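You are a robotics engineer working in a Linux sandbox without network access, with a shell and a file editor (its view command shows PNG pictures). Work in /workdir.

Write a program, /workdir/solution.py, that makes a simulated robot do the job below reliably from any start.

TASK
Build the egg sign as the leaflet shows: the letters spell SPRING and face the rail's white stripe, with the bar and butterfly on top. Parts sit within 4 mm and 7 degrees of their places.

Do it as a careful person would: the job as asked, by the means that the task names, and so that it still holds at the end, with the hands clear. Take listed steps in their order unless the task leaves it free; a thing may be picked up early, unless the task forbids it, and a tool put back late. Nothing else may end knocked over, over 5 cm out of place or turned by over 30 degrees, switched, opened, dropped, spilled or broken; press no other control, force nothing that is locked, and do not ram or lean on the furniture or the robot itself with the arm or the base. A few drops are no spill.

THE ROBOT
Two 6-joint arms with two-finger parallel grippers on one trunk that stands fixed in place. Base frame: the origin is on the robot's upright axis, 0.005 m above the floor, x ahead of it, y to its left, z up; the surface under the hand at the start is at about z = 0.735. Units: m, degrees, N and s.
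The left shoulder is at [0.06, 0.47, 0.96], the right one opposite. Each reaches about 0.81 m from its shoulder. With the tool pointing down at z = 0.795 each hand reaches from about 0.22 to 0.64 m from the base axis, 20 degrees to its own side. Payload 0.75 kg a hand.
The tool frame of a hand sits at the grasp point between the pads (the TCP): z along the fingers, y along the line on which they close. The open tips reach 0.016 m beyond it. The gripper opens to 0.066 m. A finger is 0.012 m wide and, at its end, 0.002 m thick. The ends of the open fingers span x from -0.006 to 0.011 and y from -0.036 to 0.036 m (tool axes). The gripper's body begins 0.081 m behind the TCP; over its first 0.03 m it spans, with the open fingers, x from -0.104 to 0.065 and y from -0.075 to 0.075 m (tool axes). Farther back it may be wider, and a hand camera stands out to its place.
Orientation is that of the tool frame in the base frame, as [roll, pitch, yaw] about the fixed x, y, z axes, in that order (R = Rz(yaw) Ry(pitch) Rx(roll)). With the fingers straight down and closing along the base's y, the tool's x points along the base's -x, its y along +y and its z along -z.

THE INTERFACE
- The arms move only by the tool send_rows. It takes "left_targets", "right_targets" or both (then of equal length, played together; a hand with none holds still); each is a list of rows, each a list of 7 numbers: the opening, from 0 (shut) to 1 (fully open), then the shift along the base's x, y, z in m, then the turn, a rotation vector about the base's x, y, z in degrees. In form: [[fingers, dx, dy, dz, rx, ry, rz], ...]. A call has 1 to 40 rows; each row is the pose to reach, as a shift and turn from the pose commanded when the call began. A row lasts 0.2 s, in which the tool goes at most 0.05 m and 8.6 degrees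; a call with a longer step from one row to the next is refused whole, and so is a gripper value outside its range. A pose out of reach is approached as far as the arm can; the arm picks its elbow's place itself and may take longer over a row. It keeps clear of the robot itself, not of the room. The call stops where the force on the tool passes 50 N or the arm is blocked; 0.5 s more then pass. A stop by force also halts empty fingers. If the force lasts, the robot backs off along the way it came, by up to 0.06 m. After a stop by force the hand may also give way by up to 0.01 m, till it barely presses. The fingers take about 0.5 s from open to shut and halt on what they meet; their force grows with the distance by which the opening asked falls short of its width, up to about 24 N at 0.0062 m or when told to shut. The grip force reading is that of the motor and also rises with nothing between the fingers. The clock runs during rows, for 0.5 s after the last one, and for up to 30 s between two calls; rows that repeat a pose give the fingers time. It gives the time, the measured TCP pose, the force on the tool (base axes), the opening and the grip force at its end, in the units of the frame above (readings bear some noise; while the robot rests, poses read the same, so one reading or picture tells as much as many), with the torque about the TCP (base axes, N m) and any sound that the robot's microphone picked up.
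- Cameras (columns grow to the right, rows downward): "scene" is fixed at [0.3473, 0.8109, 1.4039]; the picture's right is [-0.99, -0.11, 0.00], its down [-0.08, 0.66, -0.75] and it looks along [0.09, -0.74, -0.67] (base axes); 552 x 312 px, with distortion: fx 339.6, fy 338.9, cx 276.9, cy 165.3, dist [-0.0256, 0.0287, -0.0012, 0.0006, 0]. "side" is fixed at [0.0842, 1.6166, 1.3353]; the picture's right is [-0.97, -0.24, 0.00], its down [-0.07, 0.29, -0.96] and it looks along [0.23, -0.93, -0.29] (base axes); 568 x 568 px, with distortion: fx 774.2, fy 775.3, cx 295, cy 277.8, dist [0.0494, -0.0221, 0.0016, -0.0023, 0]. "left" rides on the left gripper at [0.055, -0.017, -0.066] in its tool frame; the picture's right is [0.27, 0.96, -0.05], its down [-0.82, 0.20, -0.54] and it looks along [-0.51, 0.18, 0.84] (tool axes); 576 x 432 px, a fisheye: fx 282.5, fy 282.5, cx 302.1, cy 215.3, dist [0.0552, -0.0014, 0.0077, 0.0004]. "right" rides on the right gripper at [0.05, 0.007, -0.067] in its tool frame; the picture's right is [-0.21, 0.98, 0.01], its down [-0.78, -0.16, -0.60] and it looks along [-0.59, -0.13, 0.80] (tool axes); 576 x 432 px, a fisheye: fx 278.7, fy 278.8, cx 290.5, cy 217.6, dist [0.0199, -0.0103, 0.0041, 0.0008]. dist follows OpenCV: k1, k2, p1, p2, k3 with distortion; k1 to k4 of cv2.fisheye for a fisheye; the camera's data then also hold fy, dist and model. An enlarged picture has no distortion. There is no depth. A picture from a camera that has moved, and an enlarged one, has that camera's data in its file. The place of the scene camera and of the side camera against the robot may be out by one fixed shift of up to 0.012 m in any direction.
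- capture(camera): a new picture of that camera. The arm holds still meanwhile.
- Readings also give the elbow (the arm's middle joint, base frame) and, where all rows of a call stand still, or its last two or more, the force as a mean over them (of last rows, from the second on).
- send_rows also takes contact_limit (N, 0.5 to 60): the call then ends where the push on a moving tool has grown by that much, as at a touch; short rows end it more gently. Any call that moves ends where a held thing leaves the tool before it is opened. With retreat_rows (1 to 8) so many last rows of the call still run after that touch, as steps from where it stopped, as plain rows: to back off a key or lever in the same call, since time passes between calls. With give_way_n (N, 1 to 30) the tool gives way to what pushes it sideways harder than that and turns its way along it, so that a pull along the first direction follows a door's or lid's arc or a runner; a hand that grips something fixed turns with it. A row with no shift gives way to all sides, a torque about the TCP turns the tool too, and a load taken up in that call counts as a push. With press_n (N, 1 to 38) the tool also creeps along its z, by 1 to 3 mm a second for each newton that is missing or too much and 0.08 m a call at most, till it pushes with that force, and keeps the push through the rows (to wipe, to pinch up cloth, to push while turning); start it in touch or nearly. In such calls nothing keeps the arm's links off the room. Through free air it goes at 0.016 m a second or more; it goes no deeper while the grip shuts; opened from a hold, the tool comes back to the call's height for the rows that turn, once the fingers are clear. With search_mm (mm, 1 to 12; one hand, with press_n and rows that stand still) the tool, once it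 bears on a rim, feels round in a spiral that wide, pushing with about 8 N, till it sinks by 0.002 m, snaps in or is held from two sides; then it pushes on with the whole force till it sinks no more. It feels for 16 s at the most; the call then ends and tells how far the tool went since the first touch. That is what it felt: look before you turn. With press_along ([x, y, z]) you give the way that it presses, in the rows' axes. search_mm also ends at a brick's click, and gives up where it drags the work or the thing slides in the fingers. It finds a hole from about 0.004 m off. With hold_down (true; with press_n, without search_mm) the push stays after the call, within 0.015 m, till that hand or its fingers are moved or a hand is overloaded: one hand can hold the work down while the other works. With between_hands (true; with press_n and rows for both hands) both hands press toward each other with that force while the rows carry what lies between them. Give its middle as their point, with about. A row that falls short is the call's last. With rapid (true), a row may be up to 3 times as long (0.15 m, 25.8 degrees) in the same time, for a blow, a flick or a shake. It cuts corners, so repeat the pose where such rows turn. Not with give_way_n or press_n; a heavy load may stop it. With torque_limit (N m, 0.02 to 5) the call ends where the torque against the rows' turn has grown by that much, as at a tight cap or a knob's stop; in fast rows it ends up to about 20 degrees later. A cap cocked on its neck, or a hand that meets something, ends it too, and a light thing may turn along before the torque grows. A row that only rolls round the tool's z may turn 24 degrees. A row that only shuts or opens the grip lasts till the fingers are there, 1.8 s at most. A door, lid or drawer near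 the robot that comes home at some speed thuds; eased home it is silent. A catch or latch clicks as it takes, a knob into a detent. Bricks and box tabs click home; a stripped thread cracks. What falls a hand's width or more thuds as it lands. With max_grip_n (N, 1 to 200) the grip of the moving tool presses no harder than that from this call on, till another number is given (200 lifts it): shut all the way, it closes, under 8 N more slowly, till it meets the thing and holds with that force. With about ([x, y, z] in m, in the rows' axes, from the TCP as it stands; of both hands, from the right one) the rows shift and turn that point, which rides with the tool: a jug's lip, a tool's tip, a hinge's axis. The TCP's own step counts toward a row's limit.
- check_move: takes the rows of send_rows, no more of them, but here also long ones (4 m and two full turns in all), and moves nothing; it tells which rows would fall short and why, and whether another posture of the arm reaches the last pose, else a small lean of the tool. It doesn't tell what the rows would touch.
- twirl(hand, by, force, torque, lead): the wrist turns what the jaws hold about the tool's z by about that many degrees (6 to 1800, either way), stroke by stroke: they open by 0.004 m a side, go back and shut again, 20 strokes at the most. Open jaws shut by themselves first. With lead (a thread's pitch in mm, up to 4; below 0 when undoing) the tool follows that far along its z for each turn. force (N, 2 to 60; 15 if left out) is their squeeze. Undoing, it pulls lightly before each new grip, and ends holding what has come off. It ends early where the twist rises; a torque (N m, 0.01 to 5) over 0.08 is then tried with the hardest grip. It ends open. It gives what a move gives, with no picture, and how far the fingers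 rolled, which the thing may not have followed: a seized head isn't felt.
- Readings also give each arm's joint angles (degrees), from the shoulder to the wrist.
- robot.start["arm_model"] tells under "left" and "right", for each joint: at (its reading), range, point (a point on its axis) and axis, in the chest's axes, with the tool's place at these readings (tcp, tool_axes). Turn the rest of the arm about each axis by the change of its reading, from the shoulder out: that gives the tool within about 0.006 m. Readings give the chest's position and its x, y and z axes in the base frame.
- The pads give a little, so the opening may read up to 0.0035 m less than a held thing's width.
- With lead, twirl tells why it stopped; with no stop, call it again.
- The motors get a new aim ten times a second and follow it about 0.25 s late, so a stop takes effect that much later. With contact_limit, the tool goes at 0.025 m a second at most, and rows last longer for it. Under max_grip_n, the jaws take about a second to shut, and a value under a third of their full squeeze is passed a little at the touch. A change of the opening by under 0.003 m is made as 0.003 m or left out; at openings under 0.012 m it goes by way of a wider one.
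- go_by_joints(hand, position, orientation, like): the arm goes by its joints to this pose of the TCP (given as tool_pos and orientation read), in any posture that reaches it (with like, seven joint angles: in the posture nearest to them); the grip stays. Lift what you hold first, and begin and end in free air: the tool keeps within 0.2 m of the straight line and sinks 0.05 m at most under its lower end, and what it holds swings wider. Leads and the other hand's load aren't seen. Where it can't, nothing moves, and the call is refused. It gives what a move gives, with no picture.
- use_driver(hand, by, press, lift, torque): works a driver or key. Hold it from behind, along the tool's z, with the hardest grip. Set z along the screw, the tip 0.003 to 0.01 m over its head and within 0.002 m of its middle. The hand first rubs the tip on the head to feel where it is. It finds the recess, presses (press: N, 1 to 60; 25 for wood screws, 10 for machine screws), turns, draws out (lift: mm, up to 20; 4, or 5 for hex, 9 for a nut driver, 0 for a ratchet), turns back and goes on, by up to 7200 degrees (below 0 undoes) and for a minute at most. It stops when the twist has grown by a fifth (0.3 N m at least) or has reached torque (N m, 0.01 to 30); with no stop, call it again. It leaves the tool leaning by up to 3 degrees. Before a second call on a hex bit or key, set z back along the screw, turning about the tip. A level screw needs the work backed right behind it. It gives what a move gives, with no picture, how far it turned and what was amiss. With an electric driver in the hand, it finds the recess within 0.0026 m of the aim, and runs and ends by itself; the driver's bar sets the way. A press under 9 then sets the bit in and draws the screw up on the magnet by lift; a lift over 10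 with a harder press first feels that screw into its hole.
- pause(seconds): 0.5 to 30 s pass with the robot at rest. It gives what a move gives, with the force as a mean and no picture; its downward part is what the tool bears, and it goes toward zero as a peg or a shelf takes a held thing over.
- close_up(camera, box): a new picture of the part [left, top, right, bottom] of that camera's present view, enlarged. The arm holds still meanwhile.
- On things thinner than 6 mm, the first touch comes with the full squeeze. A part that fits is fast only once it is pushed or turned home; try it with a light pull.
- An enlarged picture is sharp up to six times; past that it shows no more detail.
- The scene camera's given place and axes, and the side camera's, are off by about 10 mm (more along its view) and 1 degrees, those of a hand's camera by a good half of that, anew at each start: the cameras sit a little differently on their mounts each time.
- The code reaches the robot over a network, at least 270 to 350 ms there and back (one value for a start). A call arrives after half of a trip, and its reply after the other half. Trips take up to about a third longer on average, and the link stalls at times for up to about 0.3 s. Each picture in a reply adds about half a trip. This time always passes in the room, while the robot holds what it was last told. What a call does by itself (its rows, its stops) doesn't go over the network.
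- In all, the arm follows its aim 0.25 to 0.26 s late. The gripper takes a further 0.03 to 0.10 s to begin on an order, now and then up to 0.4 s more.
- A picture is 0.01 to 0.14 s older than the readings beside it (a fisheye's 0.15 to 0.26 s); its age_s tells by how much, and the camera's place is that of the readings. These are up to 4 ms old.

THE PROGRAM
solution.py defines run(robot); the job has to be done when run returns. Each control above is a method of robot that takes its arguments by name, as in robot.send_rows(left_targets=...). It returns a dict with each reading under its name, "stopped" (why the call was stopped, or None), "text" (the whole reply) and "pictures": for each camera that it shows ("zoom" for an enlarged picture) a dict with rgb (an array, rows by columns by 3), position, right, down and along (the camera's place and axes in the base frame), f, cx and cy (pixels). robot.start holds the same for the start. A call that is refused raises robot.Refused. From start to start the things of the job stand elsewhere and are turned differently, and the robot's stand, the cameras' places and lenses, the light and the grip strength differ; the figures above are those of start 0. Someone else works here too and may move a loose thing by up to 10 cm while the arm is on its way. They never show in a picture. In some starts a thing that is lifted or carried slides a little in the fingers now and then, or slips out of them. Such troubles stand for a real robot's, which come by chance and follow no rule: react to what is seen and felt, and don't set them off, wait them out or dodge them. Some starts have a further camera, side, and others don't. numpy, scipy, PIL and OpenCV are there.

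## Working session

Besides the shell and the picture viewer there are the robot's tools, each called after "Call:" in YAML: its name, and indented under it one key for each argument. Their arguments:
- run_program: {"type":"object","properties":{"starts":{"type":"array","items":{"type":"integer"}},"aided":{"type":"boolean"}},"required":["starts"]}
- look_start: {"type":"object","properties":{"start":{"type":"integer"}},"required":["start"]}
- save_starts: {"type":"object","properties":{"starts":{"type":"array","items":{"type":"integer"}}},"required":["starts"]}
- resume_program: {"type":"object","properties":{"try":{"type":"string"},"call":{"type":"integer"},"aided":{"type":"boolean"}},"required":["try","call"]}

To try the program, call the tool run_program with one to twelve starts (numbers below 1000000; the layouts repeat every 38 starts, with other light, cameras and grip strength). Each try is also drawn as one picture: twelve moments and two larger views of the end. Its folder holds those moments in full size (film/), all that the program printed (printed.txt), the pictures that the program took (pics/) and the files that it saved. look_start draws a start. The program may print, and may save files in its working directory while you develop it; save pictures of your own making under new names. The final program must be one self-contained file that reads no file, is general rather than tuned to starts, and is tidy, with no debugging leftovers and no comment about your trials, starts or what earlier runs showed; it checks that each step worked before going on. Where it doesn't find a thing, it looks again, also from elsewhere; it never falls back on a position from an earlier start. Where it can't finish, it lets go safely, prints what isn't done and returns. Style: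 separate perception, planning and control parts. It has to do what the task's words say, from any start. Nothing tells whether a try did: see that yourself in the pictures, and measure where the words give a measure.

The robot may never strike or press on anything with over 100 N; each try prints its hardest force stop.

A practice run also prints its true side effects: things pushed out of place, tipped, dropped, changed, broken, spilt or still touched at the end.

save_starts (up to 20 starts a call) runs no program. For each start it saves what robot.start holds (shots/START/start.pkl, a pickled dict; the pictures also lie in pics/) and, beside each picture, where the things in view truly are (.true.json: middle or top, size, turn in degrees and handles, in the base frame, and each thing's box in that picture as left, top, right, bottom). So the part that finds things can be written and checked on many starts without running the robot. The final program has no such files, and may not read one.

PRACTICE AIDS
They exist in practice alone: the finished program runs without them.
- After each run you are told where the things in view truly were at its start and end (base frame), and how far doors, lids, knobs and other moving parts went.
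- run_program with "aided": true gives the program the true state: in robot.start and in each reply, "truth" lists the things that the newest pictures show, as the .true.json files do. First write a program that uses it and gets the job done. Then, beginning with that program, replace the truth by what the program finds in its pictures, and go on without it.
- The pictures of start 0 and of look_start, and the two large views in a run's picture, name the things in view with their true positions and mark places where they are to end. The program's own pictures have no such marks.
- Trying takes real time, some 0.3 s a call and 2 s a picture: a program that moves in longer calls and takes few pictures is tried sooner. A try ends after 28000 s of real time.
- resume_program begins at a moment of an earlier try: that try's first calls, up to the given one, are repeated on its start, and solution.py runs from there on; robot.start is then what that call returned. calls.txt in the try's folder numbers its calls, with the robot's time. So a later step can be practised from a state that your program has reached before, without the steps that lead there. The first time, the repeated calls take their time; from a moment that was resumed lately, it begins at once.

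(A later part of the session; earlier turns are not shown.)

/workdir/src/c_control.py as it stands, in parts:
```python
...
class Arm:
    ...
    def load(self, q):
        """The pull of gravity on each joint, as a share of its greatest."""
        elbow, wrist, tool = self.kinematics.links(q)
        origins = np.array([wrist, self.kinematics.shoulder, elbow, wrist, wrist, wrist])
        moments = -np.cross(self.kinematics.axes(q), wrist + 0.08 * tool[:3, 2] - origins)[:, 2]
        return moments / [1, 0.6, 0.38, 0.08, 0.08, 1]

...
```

```bash
cd /workdir; cat src/h_task.py; cat dev/rec.py dev/main1.py dev/replay.py dev/ed.py dev/dv.py; cat solution.py
```

```text
# ====================================================================== task

# Where a hand looks over the table, for the left one: x, y, height over the table, heading and lean in degrees.
LOOKOUTS = [(0.30, 0.30, 0.40, 0, 4), (0.33, 0.10, 0.38, -15, 10), (0.48, 0.42, 0.37, -80, 8), (0.42, 0.17, 0.35, 70, 0)]
MORE_LOOKOUTS = [(0.42, 0.35, 0.42, 0, 18), (0.40, 0.12, 0.39, -15, 20), (0.32, 0.55, 0.40, 0, 8),
                 (0.26, 0.15, 0.38, 0, -8)]
PARKING = (0.26, 0.46, 0.38, 0, 0)


class Builder:
    def __init__(self, robot):
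        self.arms = left, right = [Arm(robot, side) for side in ('left', 'right')]
        left.other, right.other = right, left
        self.world = World()
        self.eyes = Eyes(robot, self.arms, self.world)
        self.room = Room(self.world, self.arms)
        self.planner = Planner(self.world, self.room, self.arms)
        self.checked_sides = set()

    # ---- getting about

    def lookout(self, arm, x, y, height, heading, lean):
        return shift(x, y * arm.sign, self.world.height + height) @ tool_down(heading * arm.sign * DEG, lean * DEG)

    def park(self, arm):
        goal = self.lookout(arm, *PARKING)
        if norm(goal[:3, 3] - arm.tool.position) > 0.05:
            arm.glide(self.room.route(arm, goal)[0])

    def travel(self, arm, goal):
        waypoints, lack = self.room.route(arm, goal)
        if lack > 3 * MM and arm.other.held is None:
            self.park(arm.other)
            waypoints, lack = self.room.route(arm, goal)
        arm.glide(waypoints)

    # ---- the survey

    def survey(self):
        world, eyes = self.world, self.eyes
        stock = {world.letter_board: (world.eggs, EGG_SEATS),
                 world.spindle_board: (world.spindles + [world.butterfly], SPINDLE_SEATS + [BUTTERFLY_SEAT])}
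        wanted = world.bases + world.eggs + world.spindles + [world.butterfly, world.bar]
        for arm in sorted(self.arms, key=lambda arm: -abs(arm.tool.position[1])):
            arm.synchronise()
            self.park(arm)
        views = []
        for lookouts in (LOOKOUTS, MORE_LOOKOUTS):
            for arm in self.arms:
                for lookout in lookouts:
                    self.travel(arm, self.lookout(arm, *lookout))
                    views += eyes.pictures([arm])
                if arm is self.arms[0]:
                    self.park(arm)
            if not eyes.calibrate(views):
                continue
            for board, (parts, places) in stock.items():
                if board not in world.known and eyes.find(board, views) and not eyes.stock(board, parts, places, views):
                    eyes.forget(board)
            for body in world.known:
                eyes.learn_paint(body, views)
            world.bar.paints = world.rail.paints
            if world.bar not in world.known:
                eyes.find(world.bar, views)
            if all(body in world.known for body in wanted):
                self.room.mark_out()
                return
        raise Trouble('not found: ' + ', '.join(body.name for body in wanted if body not in world.known))


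    # ---- looking

    def watch(self, arm, points, direction, other_tools=(), nearness=1.0):
        """Brings a hand's camera to where it sees the points, about along the direction or against it."""
        goal = self.room.viewpoint(arm, points, lambda sights, distances: 1 - np.abs(sights @ direction) + nearness * distances,
                                   other_tools)
        if goal is None:
            self.park(arm)
        else:
            self.travel(arm, goal)

    def look(self, arms, wanted, *close_ups):
        views = self.eyes.pictures(arms, close_ups)
        lost = self.eyes.update(views, wanted)
        log('look', lost=[body.name for body in lost], views=views, known=self.world.known)
        return views

    def check_sides(self, parts):
        """Finds on which face these eggs have their letter, or the bar its slot."""
        bar = parts[0] is self.world.bar
        arm = min(self.arms, key=lambda arm: norm(parts[0].position - arm.kinematics.shoulder))
        faces = [carry(part.drawing, box((-20, 20), [0], [0] if bar else (8, 42))) for part in parts]
        self.watch(arm, np.vstack(faces), parts[0].pose[:3, 2 if bar else 1])
        views = self.look([arm], parts, np.vstack(faces))
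        for part in parts:
            side = self.eyes.marked_side(part, views)
            if side < 0:
                self.eyes.turn_over(part, turn((X if bar else Z) * np.pi))
            if side:
                self.checked_sides.add(part)

    # ---- gripping

    def make_way(self, arm, tools):
        centres, radii = arm_balls(arm, np.array(tools), self.room.balls(arm))
        if self.room.arm_gaps(centres, radii, arm.other, [arm.other.tool.pose]).min() < 0.02:
            self.park(arm.other)

    def grip(self, arm, body, grasp, spin=np.eye(4)):
        def goal(height=0.0):
            return shift(z=height) @ body.pose @ spin @ grasp.pose

        def surroundings():
            return carry(goal(), PAD + box(*[(-0.025, 0.025)] * 3))

        self.make_way(arm, [goal(), goal(0.1)])
        self.travel(arm, goal(0.06))
        arm.set_fingers(grasp.opening)
        planned = goal()
        self.look([arm], [body])
        if norm(difference(goal(), planned)[:3]) > 0.02:
            raise Trouble('the %s has moved' % body.name)
        arm.move_straight(goal(0.032))
        self.look([arm], [body], surroundings())
        arm.settle(goal(0.030), PAD, (1, 1, 4), 1.5, 2)
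        arm.move_straight(goal(0.010), speed=0.2)
        arm.settle(goal(0.010), PAD, (0.8, 0.8, 3), 1.0, 3)
        arm.move_straight(goal(), speed=0.15)
        log('grip', arm=arm, miss=arm.miss(goal(), PAD))
        arm.settle(goal(), PAD, (1.2, 1.2, 2), 1.5, 2)
        arm.set_fingers(0)
        log('shut', arm=arm, width=grasp.width)
        if abs(arm.opening + 0.7 * MM - grasp.width) > 3.5 * MM:
            self.let_go(arm, grasp)
            raise Trouble('the fingers missed the %s' % body.name)

    def let_go(self, arm, grasp):
        arm.relax()
        arm.set_fingers(grasp.opening)
        arm.held = None
        arm.move_straight(shift(z=0.045) @ arm.tool.pose, speed=0.4)

    def slide_rail(self, arm, handle, goal):
        rail = self.world.rail
        self.grip(arm, rail, handle)
        tools = [between(rail.pose, goal, share) @ handle.pose for share in np.linspace(0.1, 1, 10)]
        self.make_way(arm, tools)
        arm.move_straight(*tools, speed=0.25, free=False)
        log('slid', arm=arm, miss=arm.miss(tools[-1], PAD))
        end = arm.tool.pose @ inverse(handle.pose)
        self.let_go(arm, handle)
        self.eyes.place(rail, flat_pose(*end[:2, 3], yaw_of(end), self.world.height), self.world.table, sliding(4, 3))
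        arm.move_straight(shift(z=0.08) @ arm.tool.pose, speed=0.6)
        arm.set_fingers(FULL_OPENING)
        self.look([arm], [rail])

    def take(self, transfer):
        arm, part, grasp = transfer.arm, transfer.step.part, transfer.grasp
        self.grip(arm, part, grasp, transfer.take)
        self.eyes.jostle(part)
        self.eyes.place(part, arm.tool.pose @ inverse(grasp.pose), arm.tool, spreads(1.5, 2))
        arm.held = part
        start = arm.tool.pose
        arm.move_straight(shift(z=transfer.step.depth + 6 * MM) @ start, speed=0.12, free=False)
        arm.move_straight(shift(z=transfer.step.depth + 45 * MM) @ start, speed=0.4)
        log('lifted', arm=arm)
        if arm.opening < grasp.width - 4.5 * MM:
            raise Trouble('the %s slipped out' % part.name)

    def put(self, transfer):
        arm, step, part = transfer.arm, transfer.step, transfer.step.part

        def goal(height=0.0):
            return step.seat.pose @ shift(z=height) @ transfer.put @ inverse(part.state)

        def tip():
            return carry(part.state, (0, 0, -step.depth))

        def look(spread):
            self.eyes.belief.doubt(part, spread)
            self.look(self.arms, [part, step.seat.body], np.vstack([part.corners, carry(step.seat.pose, box(*[(-0.015, 0.015)] * 2, [0]))]))

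        above = step.depth + 45 * MM
        spot = carry(step.seat.pose, box((-0.012, 0.012), [0], (1 * MM, step.depth + 0.015)))
        self.watch(arm.other, spot, goal()[:3, 1], [goal(), goal(above + 0.05)])
        self.travel(arm, goal(above))
        look(spreads(1, 2))
        arm.move_straight(goal(step.depth + 6 * MM))
        arm.settle(goal(step.depth - 1 * MM), tip(), 1.5, 1.0, 2, before_dip=True)
        for attempt in range(4):
            look(spreads(0.3, 0.5))
            mouth = goal(step.depth - 1 * MM)
            miss = arm.settle(mouth, tip(), 0.4, 1.0, 8, before_dip=True)
            log('hover', arm=arm, miss=miss, height=-arm.miss(mouth, tip())[2] / MM)
            arm.nudge(arm.dip(arm.miss(mouth, tip())[2] - 3.5 * MM, tip()), free=False)
            log('enter', arm=arm, miss=arm.miss(mouth, tip()))
            if arm.miss(mouth, tip())[2] > 0.5 * MM:
                break
            look(spreads(0.3, 0.5))
            log('blocked', arm=arm, miss=arm.miss(goal(step.depth - 1 * MM), tip()))
            arm.nudge(arm.dip(5 * MM, tip()), free=False)
        arm.move_straight(goal(-2 * MM), speed=0.1, free=False)
        log('home', arm=arm, miss=arm.miss(goal(), tip()))
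        self.eyes.jostle(step.seat.body)
        look(spreads(1, 2))
        log('seen', arm=arm, miss=arm.miss(goal(), tip()))
        self.let_go(arm, transfer.grasp)
        self.eyes.place(part, step.seat.pose @ transfer.put, step.seat, IN_SEAT)
        look(spreads(0, 0))
# dev: recording / replaying robot, comparison with truth
from dv import *
import dv,traceback,os
class Recorder:
    def __init__(s,robot): s.r=robot; s.start=robot.start; s.Refused=robot.Refused; s.log=[('start',{},robot.start)]; s.truth={}; s.note(robot.start); s.n=0; s.last=robot.start
    def note(s,o):
        by={}
        for t in o.get('truth') or []: by.setdefault(t['name'],[]).append(t)
        s.truth.update(by)
    def __getattr__(s,name):
        def f(**k):
            o=getattr(s.r,name)(**k); s.log.append((name,k,o)); s.note(o); s.n+=1
            if 'clock' in o: s.last=o
            return o
        return f
    def save(s): pickle.dump(s.log,open('rec.pkl','wb'))
class Replay:
    Refused=RuntimeError
    def __init__(s,f): s.log=pickle.load(open(f,'rb')); s.start=s.log[0][2]; s.i=1
    def reading(s):
        while s.i<len(s.log) and s.log[s.i][0]=='send_rows': s.i+=1
        return [l[2] for l in s.log[:s.i] if 'clock' in l[2]][-1]
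    def capture(s,camera,box=None):
        s.reading(); s.i+=1; return s.log[s.i-1][2]
    close_up=capture
def replay_arms():
    def send(self,commands,fingers=None): self.take_reading(self.robot.r.reading()); self.command=self.angles
    dv.Arm.send=send; dv.Room.route=lambda s,arm,goal:([arm.kinematics.solve(goal)[0]],0)
TN={'rail':'slotted sign rail','letter board':'letter board','spindle board':'spindle board','bar':'top bar','butterfly':'wooden butterfly'}
def tname(b): return TN.get(b.name) or ('letter egg' if b.name.startswith('egg') else 'beaded spindle')
def versus(b,truth):
    c=b.point(*(b.shape.corners.min(0)+b.shape.corners.max(0))/2); T=truth.get(tname(b))
    if not T: return None
    t=min(T,key=lambda t:norm(c-t['centre'])); per=360 if b.name[:3] in('rai','egg') or 'board' in b.name else 180
    return (c-t['centre'])/MM,0 if tname(b)=='beaded spindle' else (yaw_of(b.pose)/DEG-t['yaw']+per/2)%per-per/2,t
def report(w,truth,bodies=None):
    out=[]
    for b in bodies or w.bases+[w.bar]:
        v=versus(b,truth) if b in w.known else None
        out.append(b.name[:3]+(' %.0f,%.0f,%.0f/%.0f'%(*v[0],v[1]) if v else ' -')+(' tilt %.0f/%.0f'%(np.arccos(abs(b.pose[2,2]))/DEG,v[2]['tilt']) if v and b is w.bar else ''))
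    return ' | '.join(out)

STATE={}
def log(what,arm=None,miss=None,**k):
    r=STATE['r']; o=[what]
    if what=='look':
        os.makedirs('ov',exist_ok=True); kn=k.pop('known'); V=k.pop('views')
        for i,v in enumerate(V): cv2.imwrite('ov/%03d.jpg'%(r.n-len(V)+1+i),draw(v,kn))
        if not k['lost']: return
    if miss is not None: o.append('%.1f,%.1f,%.1f/%.1f,%.1f,%.1f'%(*miss[:3]/MM,*miss[3:]/DEG))
    if arm: o.append('op%.1f F%.0f,%.0f,%.0f'%(arm.opening/MM,*r.last[arm.side+'_force']))
    o+=['%s=%s'%(a,'%.4g'%b if isinstance(b,float) else b) for a,b in k.items()]
    with open('log.txt','a') as f: print('#%d'%r.n,*o,file=f)
dv.log=log
class Exact:
    Refused=RuntimeError
    def __init__(s,f): s.log=pickle.load(open(f,'rb')); s.start=s.log[0][2]; s.i=0
    def __getattr__(s,name):
        def f(**k):
            s.i+=1; n,kk,o=s.log[s.i]; assert n==name,(s.i,n,name); return o
        return f
MOVES=[]
_follow=dv.Arm.follow; _send=dv.Arm.send
def _f(self,path,free=True,shake=0.): self._want=path[-1]; _follow(self,path,free,shake); MOVES[-1].update(free=free,heading=self.heading)
def _s(self,commands,fingers=None,**k):
    m=dict(side=self.side,q0=self.angles,c0=self.command,c=np.array(commands),want=self.__dict__.pop('_want',None),held=self.held is not None)
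    try: return _send(self,commands,fingers,**k)
    finally: m.update(q=self.angles,n=STATE['r'].n,F=STATE['r'].last[self.side+'_force'],M=STATE['r'].last[self.side+'_moment']); MOVES.append(m)
dv.Arm.follow=_f; dv.Arm.send=_s
Recorder.save=lambda s:(pickle.dump(s.log,open('rec.pkl','wb')),pickle.dump(MOVES,open('moves.pkl','wb')))

class _P(pickle.Pickler):
    def persistent_id(s,o): return 'robot' if isinstance(o,Recorder) else None
class _U(pickle.Unpickler):
    def persistent_load(s,i): return STATE['r']
def checkpoint(*things):
    os.makedirs('ck',exist_ok=True)
    with open('ck/%03d.pkl'%STATE['r'].n,'wb') as f: _P(f).dump(things)
def restore(run,n):
    STATE['r'].n=n; return _U(open('/workdir/runs/%s/ck/%03d.pkl'%(run,n),'rb')).load()
import sys; sys.path.insert(0,'/workdir/dev')
from rec import *
def run(robot):
    r=Recorder(robot); STATE['r']=r; b=Builder(r); t=time.time(); w=b.world
    try:
        b.survey(); log(report(b.world,r.truth))
        b.check_sides(w.eggs); log(report(b.world,r.truth,w.eggs),n=len(b.checked_sides))
        steps=b.planner.steps()
        s=b.planner.slide(steps)
        if s: b.slide_rail(*s); log('rail',miss=difference(s[2],w.rail.pose)); log(report(b.world,r.truth))
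        for step in steps[:3]+steps[6:7]:
            tr=b.planner.next_transfer(step); log('== '+step.part.name,side=tr.arm.side,cost=tr.cost)
            b.take(tr); b.put(tr); log(report(b.world,r.truth,[w.rail,step.part]))
    except Trouble as e: print(e)
    except Exception: traceback.print_exc()
    r.save(); print(round(time.time()-t),round(time.process_time()))
import sys,os,pickle; sys.path.insert(0,'/workdir'); import solution,rec
d='/workdir/runs/'+sys.argv[1]; os.system('rm -rf /tmp/rp; mkdir /tmp/rp'); os.chdir('/tmp/rp'); rec.Recorder.save=lambda s:pickle.dump(rec.MOVES,open('moves.pkl','wb'))
solution.run(rec.Exact(d+'/rec.pkl'))
def edit(f,*pairs):
    f='/workdir/src/'+f if '/' not in f else f
    s=open(f).read()
    for a,b in pairs:
        if isinstance(a,tuple):
            assert s.count(a[0])==1,('start',s.count(a[0]),a[0]); i=s.index(a[0]); j=s.index(a[1],i) if a[1] else len(s); s=s[:i]+b+s[j:]
        else:
            assert s.count(a)==1,(s.count(a),a); s=s.replace(a,b)
    open(f,'w').write(s)
# dev: load the source parts into one namespace, drawing helpers
import glob,sys,pickle,time,json
sys.path.insert(0,'/workdir/dev')
for _f in sorted(glob.glob('/workdir/src/*.py')): exec(compile(open(_f).read(),_f,'exec'),globals())
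from mont import mont
from tab import things
np.set_printoptions(precision=3,suppress=True,linewidth=200)
def draw(view,bodies,others=(),k=1):
    im=np.ascontiguousarray(np.clip(view.image*200,0,255).astype(np.uint8)[...,::-1]); im=cv2.resize(im,None,fx=k,fy=k,interpolation=cv2.INTER_CUBIC)
    for b in bodies:
        o=Outline(view,b,others or bodies)
        if not len(o): continue
        for p,a in zip(o.pixels,o.agreement()): cv2.circle(im,tuple((((p+.5)*k-.5)*8).astype(int)),8,(0,255,0) if a else (0,0,255),-1,cv2.LINE_AA,3)
    return im
def truthpose(t): return flat_pose(*t['centre'][:2],t['yaw']*DEG,t['foot_top_z'][0])
def edge_report(outlines,minn=30,lim=.1):
    """mean offset of each model line over many fitted views, in drawing mm"""
    by={}
    for o in outlines:
        o.project();o.match(7); sh=o.body.shape; a,b=sh._table[:2]
        T=inverse(o.view.camera.pose)@o.body.pose; m=o.planes@T[:3,:3]; r=(o.planes*carry(T,o.points)).sum(1)
        d=norm(o.points[:,None]-a)+norm(o.points[:,None]-b)-norm(a-b); idx=d.argmin(1)
        for i in np.flatnonzero((o.weights>.2)&(d.min(1)<1e-7)): by.setdefault((o.body.name,idx[i]),(sh,[]))[1].append(np.r_[m[i],-r[i]/sh.mm])
    for (n,i),(sh,v) in sorted(by.items()):
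        v=np.array(v)
        if len(v)<minn: continue
        x=np.zeros(3)
        for s in (3,2,1,.5,.4,.4):
            w=1/(1+((v[:,:3]@x-v[:,3])/s)**2)**2; x=np.linalg.solve(v[:,:3].T@(v[:,:3]*w[:,None])+np.eye(3)*.01*w.sum(),v[:,:3].T@(w*v[:,3]))
        if norm(x)>lim: print(n,(sh._table[0][i]/sh.mm).round(1),(sh._table[1][i]/sh.mm).round(1),len(v),'%.2f'%w.mean(),x.round(2))
import sys; sys.path.insert(0,'/workdir/dev')
from rec import *
def trials(b,r,tr):
    arm,step,part=tr.arm,tr.step,tr.step.part; rng=np.random.default_rng(0)
    goal=lambda h=0.,o=(0,0):step.seat.pose@shift(*o,h)@tr.put@inverse(part.state)
    tip=lambda:carry(part.state,(0,0,-step.depth))
    def look(s): b.eyes.belief.doubt(part,s); b.eyes.jostle(step.seat.body); b.look(b.arms,[part,step.seat.body],np.vstack([part.corners,carry(step.seat.pose,box(*[(-.015,.015)]*2,[0]))]))
    spot=carry(step.seat.pose,box((-.012,.012),[0],(1*MM,step.depth+.015)))
    b.watch(arm.other,spot,goal()[:3,1],[goal(),goal(.11)]); b.travel(arm,goal(step.depth+.04)); look(spreads(1,2))
    arm.move_straight(goal(step.depth+.005))
    for off in (0,1.5):
      for mode in (0,1.5,3):
        look(spreads(.5,1)); res=[]
        for k in range(4):
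            o=off*MM*np.array([np.cos(k*np.pi/2),np.sin(k*np.pi/2)])
            arm.settle(goal(step.depth+.003,o),tip(),(1.5,1.5,2.5),1.2,2)
            for n in range(1,4):
                arm.wiggle(goal(step.depth-.007,o),tip(),mode*MM); m=arm.miss(goal(step.depth),tip())/MM
                if m[2]>3: break
            res.append('%d:%.1f'%(n,m[2])+('' if m[2]>3 else '(%.1f,%.1f)'%tuple(-m[:2]@step.seat.pose[:2,:2])))
            arm.move_straight(shift(z=m[2]*MM+.006)@arm.tool.pose,speed=.2,free=False)
        log('off %s wiggle %s'%(off,mode)+' '+' '.join(res))
    look(spreads(.5,1))
    for n in range(5):
        arm.wiggle(goal(step.depth-.007),tip(),1.5*MM)
        if arm.miss(goal(step.depth),tip())[2]>3*MM: break
    arm.wiggle(goal(-.003),tip(),.7*MM,8); log('home',arm=arm,miss=arm.miss(goal(),tip()))
    b.let_go(arm,tr.grasp); b.eyes.place(part,step.seat.pose@tr.put,step.seat,IN_SEAT)
def run(robot):
    r=Recorder(robot); STATE['r']=r; b=Builder(r); t=time.time(); w=b.world
    try:
        b.survey(); log(report(b.world,r.truth))
        b.check_sides(w.eggs); steps=b.planner.steps()
        for step in steps[:1]+steps[7:8]:
            tr=b.planner.next_transfer(step); log('== '+step.part.name,side=tr.arm.side,cost=tr.cost)
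            b.take(tr); checkpoint(b,tr); trials(b,r,tr); log(report(b.world,r.truth,[w.rail,step.part]))
    except Trouble as e: print(e)
    except Exception: traceback.print_exc(-2)
    r.save(); print(round(time.time()-t),round(time.process_time()))
```

View /workdir/start0/pics/000_side.png

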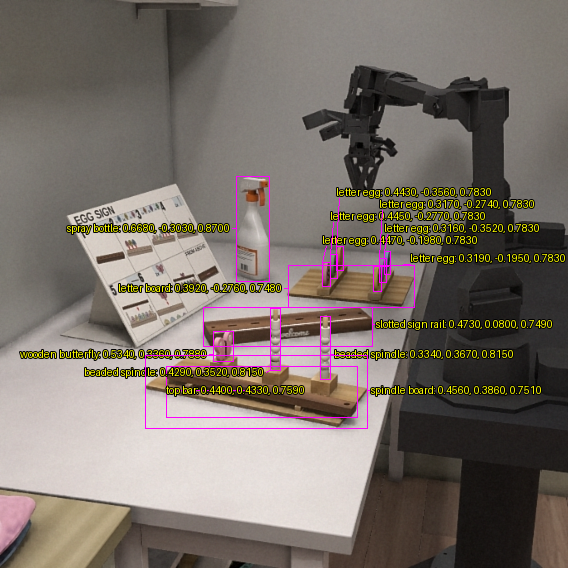

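```bash
cd /workdir; ls shots | tr '\n' ' '; cat dev/tab.py dev/t8.py; python - <<'E'
import json
for t in json.load(open('shots/0/pics/000_scene.true.json')) if __import__('os').path.exists('shots/0/pics/000_scene.true.json') else []: print(str(t)[:330])
E
du -sh runs; df -h /workdir | tail -1
```

```text
0 1 10 11 12 13 14 15 16 17 18 19 2 20 21 22 23 24 25 26 27 28 29 3 30 31 32 33 34 35 36 37 38 4 41 5 6 68 7 79 8 9 import json,glob,pickle,numpy as np
def things(s):
    out={}
    for f in sorted(glob.glob(f'/workdir/shots/{s}/pics/*.true.json')):
        for t in json.load(open(f))['things']:
            out[(t['name'],tuple(t['centre']))]=t
    return list(out.values())
if __name__=='__main__':
  for s in range(38):
    T=things(s); d=pickle.load(open(f'shots/{s}/start.pkl','rb'))
    def g(n): return [t for t in T if t['name']==n]
    f=lambda l:' '.join('%.3f %.3f %4d'%(t['centre'][0],t['centre'][1],t['yaw']) for t in l)
    r=g('slotted sign rail')[0]; z=r['foot_top_z'][0]
    b=g('top bar')
    print(s,('rail '+f([r])+' LB '+f(g('letter board'))+' SB '+f(g('spindle board'))+' bar '+f(b)) if s>20 else '',r['size'][0],[(t['size'],t['tilt'],np.round(np.array(t['foot_top_z'])-z,3).tolist()) for t in b],len(g('letter egg')),set(t['tilt'] for t in T if t['name']!='top bar'))
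from tw import *
ims=[]
for n in eval(sys.argv[1]):
    b=truth_world(n,int(sys.argv[2]) if len(sys.argv)>2 else 0); p=b.planner; w=b.world; steps=p.steps(); t=time.time(); out=[]; old=[x.corners for x in w.bases+[w.bar]]
    for it in range(3):
        s=p.slide(steps)
        if not s: break
        arm,h,goal=s; d=difference(goal,w.rail.pose); w.rail.put(goal,w.table); out.append('[%s %.1f %.0f,%.0f,%.0f]'%(arm.side[0],h.cost,d[0]*100,d[1]*100,d[5]/DEG))
    for s in steps:
        for it in range(2):
            tr=p.next_transfer(s); out.append(tr.arm.side[0]+'%.0f'%tr.cost+('!!' if tr.cost>=10 else '')+('>' if tr.step is not s else '')); s.part.put(tr.step.seat.pose@tr.put,tr.step.seat)
            if tr.step is s: break
    print(n,*out,'%.0fs'%(time.time()-t),flush=True); im=plot(b,old); cv2.putText(im,str(n),(5,20),0,.6,0); ims.append(im)
mont(ims,cols=7,w=280)
time_s
things
1.3G	runs
/dev/vda        252G  3.9G   78G   5% /
```

```bash
cd /workdir; cat dev/tw.py; python - <<'E'
import json
for t in json.load(open('shots/0/pics/000_scene.true.json'))['things']:
    if t['name'] in('top bar','wooden butterfly','slotted sign rail'): print(str(t)[:420])
E
ls runs | tail -8; python - <<'E'
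import pickle,glob
for f in sorted(glob.glob('/workdir/runs/018*/rec.pkl')):
    L=pickle.load(open(f,'rb'))
    for i,(n,k,o) in enumerate(L):
        if 'reach' in o.get('text',''): print(f,i,o['text'][:330]); break
print(L[20][0],L[20][2]['text'][:700]); print([ (n,list(o.get('pictures',{}))) for n,k,o in L[18:24]])
E
```

```text
# truth worlds for the planner
from rec import *
class Sim:
    def __init__(s,st): s.start=st
def truth_world(n,seed=0):
    st=pickle.load(open(f'/workdir/shots/{n}/start.pkl','rb')); b=Builder(Sim(st)); w=b.world; T={}; rng=np.random.default_rng(n+100*seed)
    for t in things(n): T.setdefault(t['name'],[]).append(t)
    r=T['slotted sign rail'][0]; w.scale.state=np.array([r['size'][0]/.34]); w.table.state=shift(z=r['foot_top_z'][0])
    if 'letter board' not in T:
        E=T['letter egg']; yaw=E[0]['yaw']; c=np.mean([e['centre'] for e in E],0); T['letter board']=[dict(centre=c+about_z(yaw*DEG)@[0,.01,0],yaw=yaw)]
    if 'spindle board' not in T:
        f=np.array(T['wooden butterfly'][0]['centre']); d=f-T['beaded spindle'][0]['centre']; yaw=np.arctan2(d[1],d[0])-np.pi/2; T['spindle board']=[dict(centre=f-about_z(yaw)@np.array(BUTTERFLY_SEAT)*w.rail.mm,yaw=yaw/DEG)]
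    for x in w.bases: t=T[tname(x)][0]; b.eyes.place(x,flat_pose(*t['centre'][:2],t['yaw']*DEG,w.height),w.table,sliding(1,1))
    for e,k in zip(w.eggs,rng.permutation(6)): s=Seat(w.letter_board,EGG_SEATS[k]); b.eyes.place(e,s.pose@turn(Z*np.pi*rng.integers(2)),s,IN_SEAT)
    for e,p in zip(w.spindles+[w.butterfly],SPINDLE_SEATS+[BUTTERFLY_SEAT]): s=Seat(w.spindle_board,p); b.eyes.place(e,s.pose,s,IN_SEAT)
    t=T['top bar'][0]; b.eyes.place(w.bar,flat_pose(*t['centre'][:2],t['yaw']*DEG,t['centre'][2]),w.table,IN_SEAT)
    b.room.mark_out(); b.planner=Planner(w,b.room,b.arms)
    return b
def plot(b,old=None,k=300):
    im=np.full((int(.75*k),int(1.4*k),3),255,np.uint8); P=lambda p:np.c_[(.7-p[:,1])*k,(.9-p[:,0])*k].astype(np.int32)
    for c in old or []: cv2.polylines(im,[cv2.convexHull(P(c))],True,(200,200,200))
    for x in b.world.known: cv2.polylines(im,[cv2.convexHull(P(x.corners))],True,(0,0,200) if x is b.world.rail else (0,0,0))
    for a in b.arms: cv2.circle(im,tuple(P(a.kinematics.shoulder[None])[0].tolist()),int(.59*k),(0,200,0))
    return im
{'name': 'slotted sign rail', 'centre': [0.473, 0.08, 0.749], 'size': [0.362, 0.08, 0.028], 'yaw': -149.0, 'tilt': 0, 'foot_top_z': [0.735, 0.763], 'box': [189, 144, 318, 201]}
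{'name': 'top bar', 'centre': [0.44, 0.433, 0.759], 'size': [0.357, 0.026, 0.015], 'yaw': 170.0, 'tilt': 0, 'foot_top_z': [0.752, 0.767], 'box': [164, 253, 332, 313]}
{'name': 'wooden butterfly', 'centre': [0.534, 0.336, 0.788], 'size': [0.061, 0.009, 0.06], 'yaw': -99.0, 'tilt': 0, 'foot_top_z': [0.757, 0.818], 'box': [201, 214, 217, 243]}
014_start0
014_start5
015_start0
015_start5
016_start0
017_start0
018_start5
018_start8
/workdir/runs/018_start5/rec.pkl 24 clock: 68.4
left_tool_pos: [0.2589, 0.46, 1.116]
left_orientation: [-180.0, 0.4, 179.9]
left_force: [1.2, -0.9, 2.1]
left_moment: [-0.01, 0.03, 0.07]
left_opening: 0.066
left_finger_force: 0.0
left_joint angles: [2.9, -29.3, 0.0, 106.8, 0.0, 102.2, 2.8]
left_elbow: [-0.035, 0.4749, 1.2509]
right_tool_pos: [0.2296, -0.3391, 0.893
capture taken
[('capture', ['right']), ('send_rows', []), ('capture', ['right']), ('send_rows', []), ('send_rows', []), ('capture', ['right'])]
```

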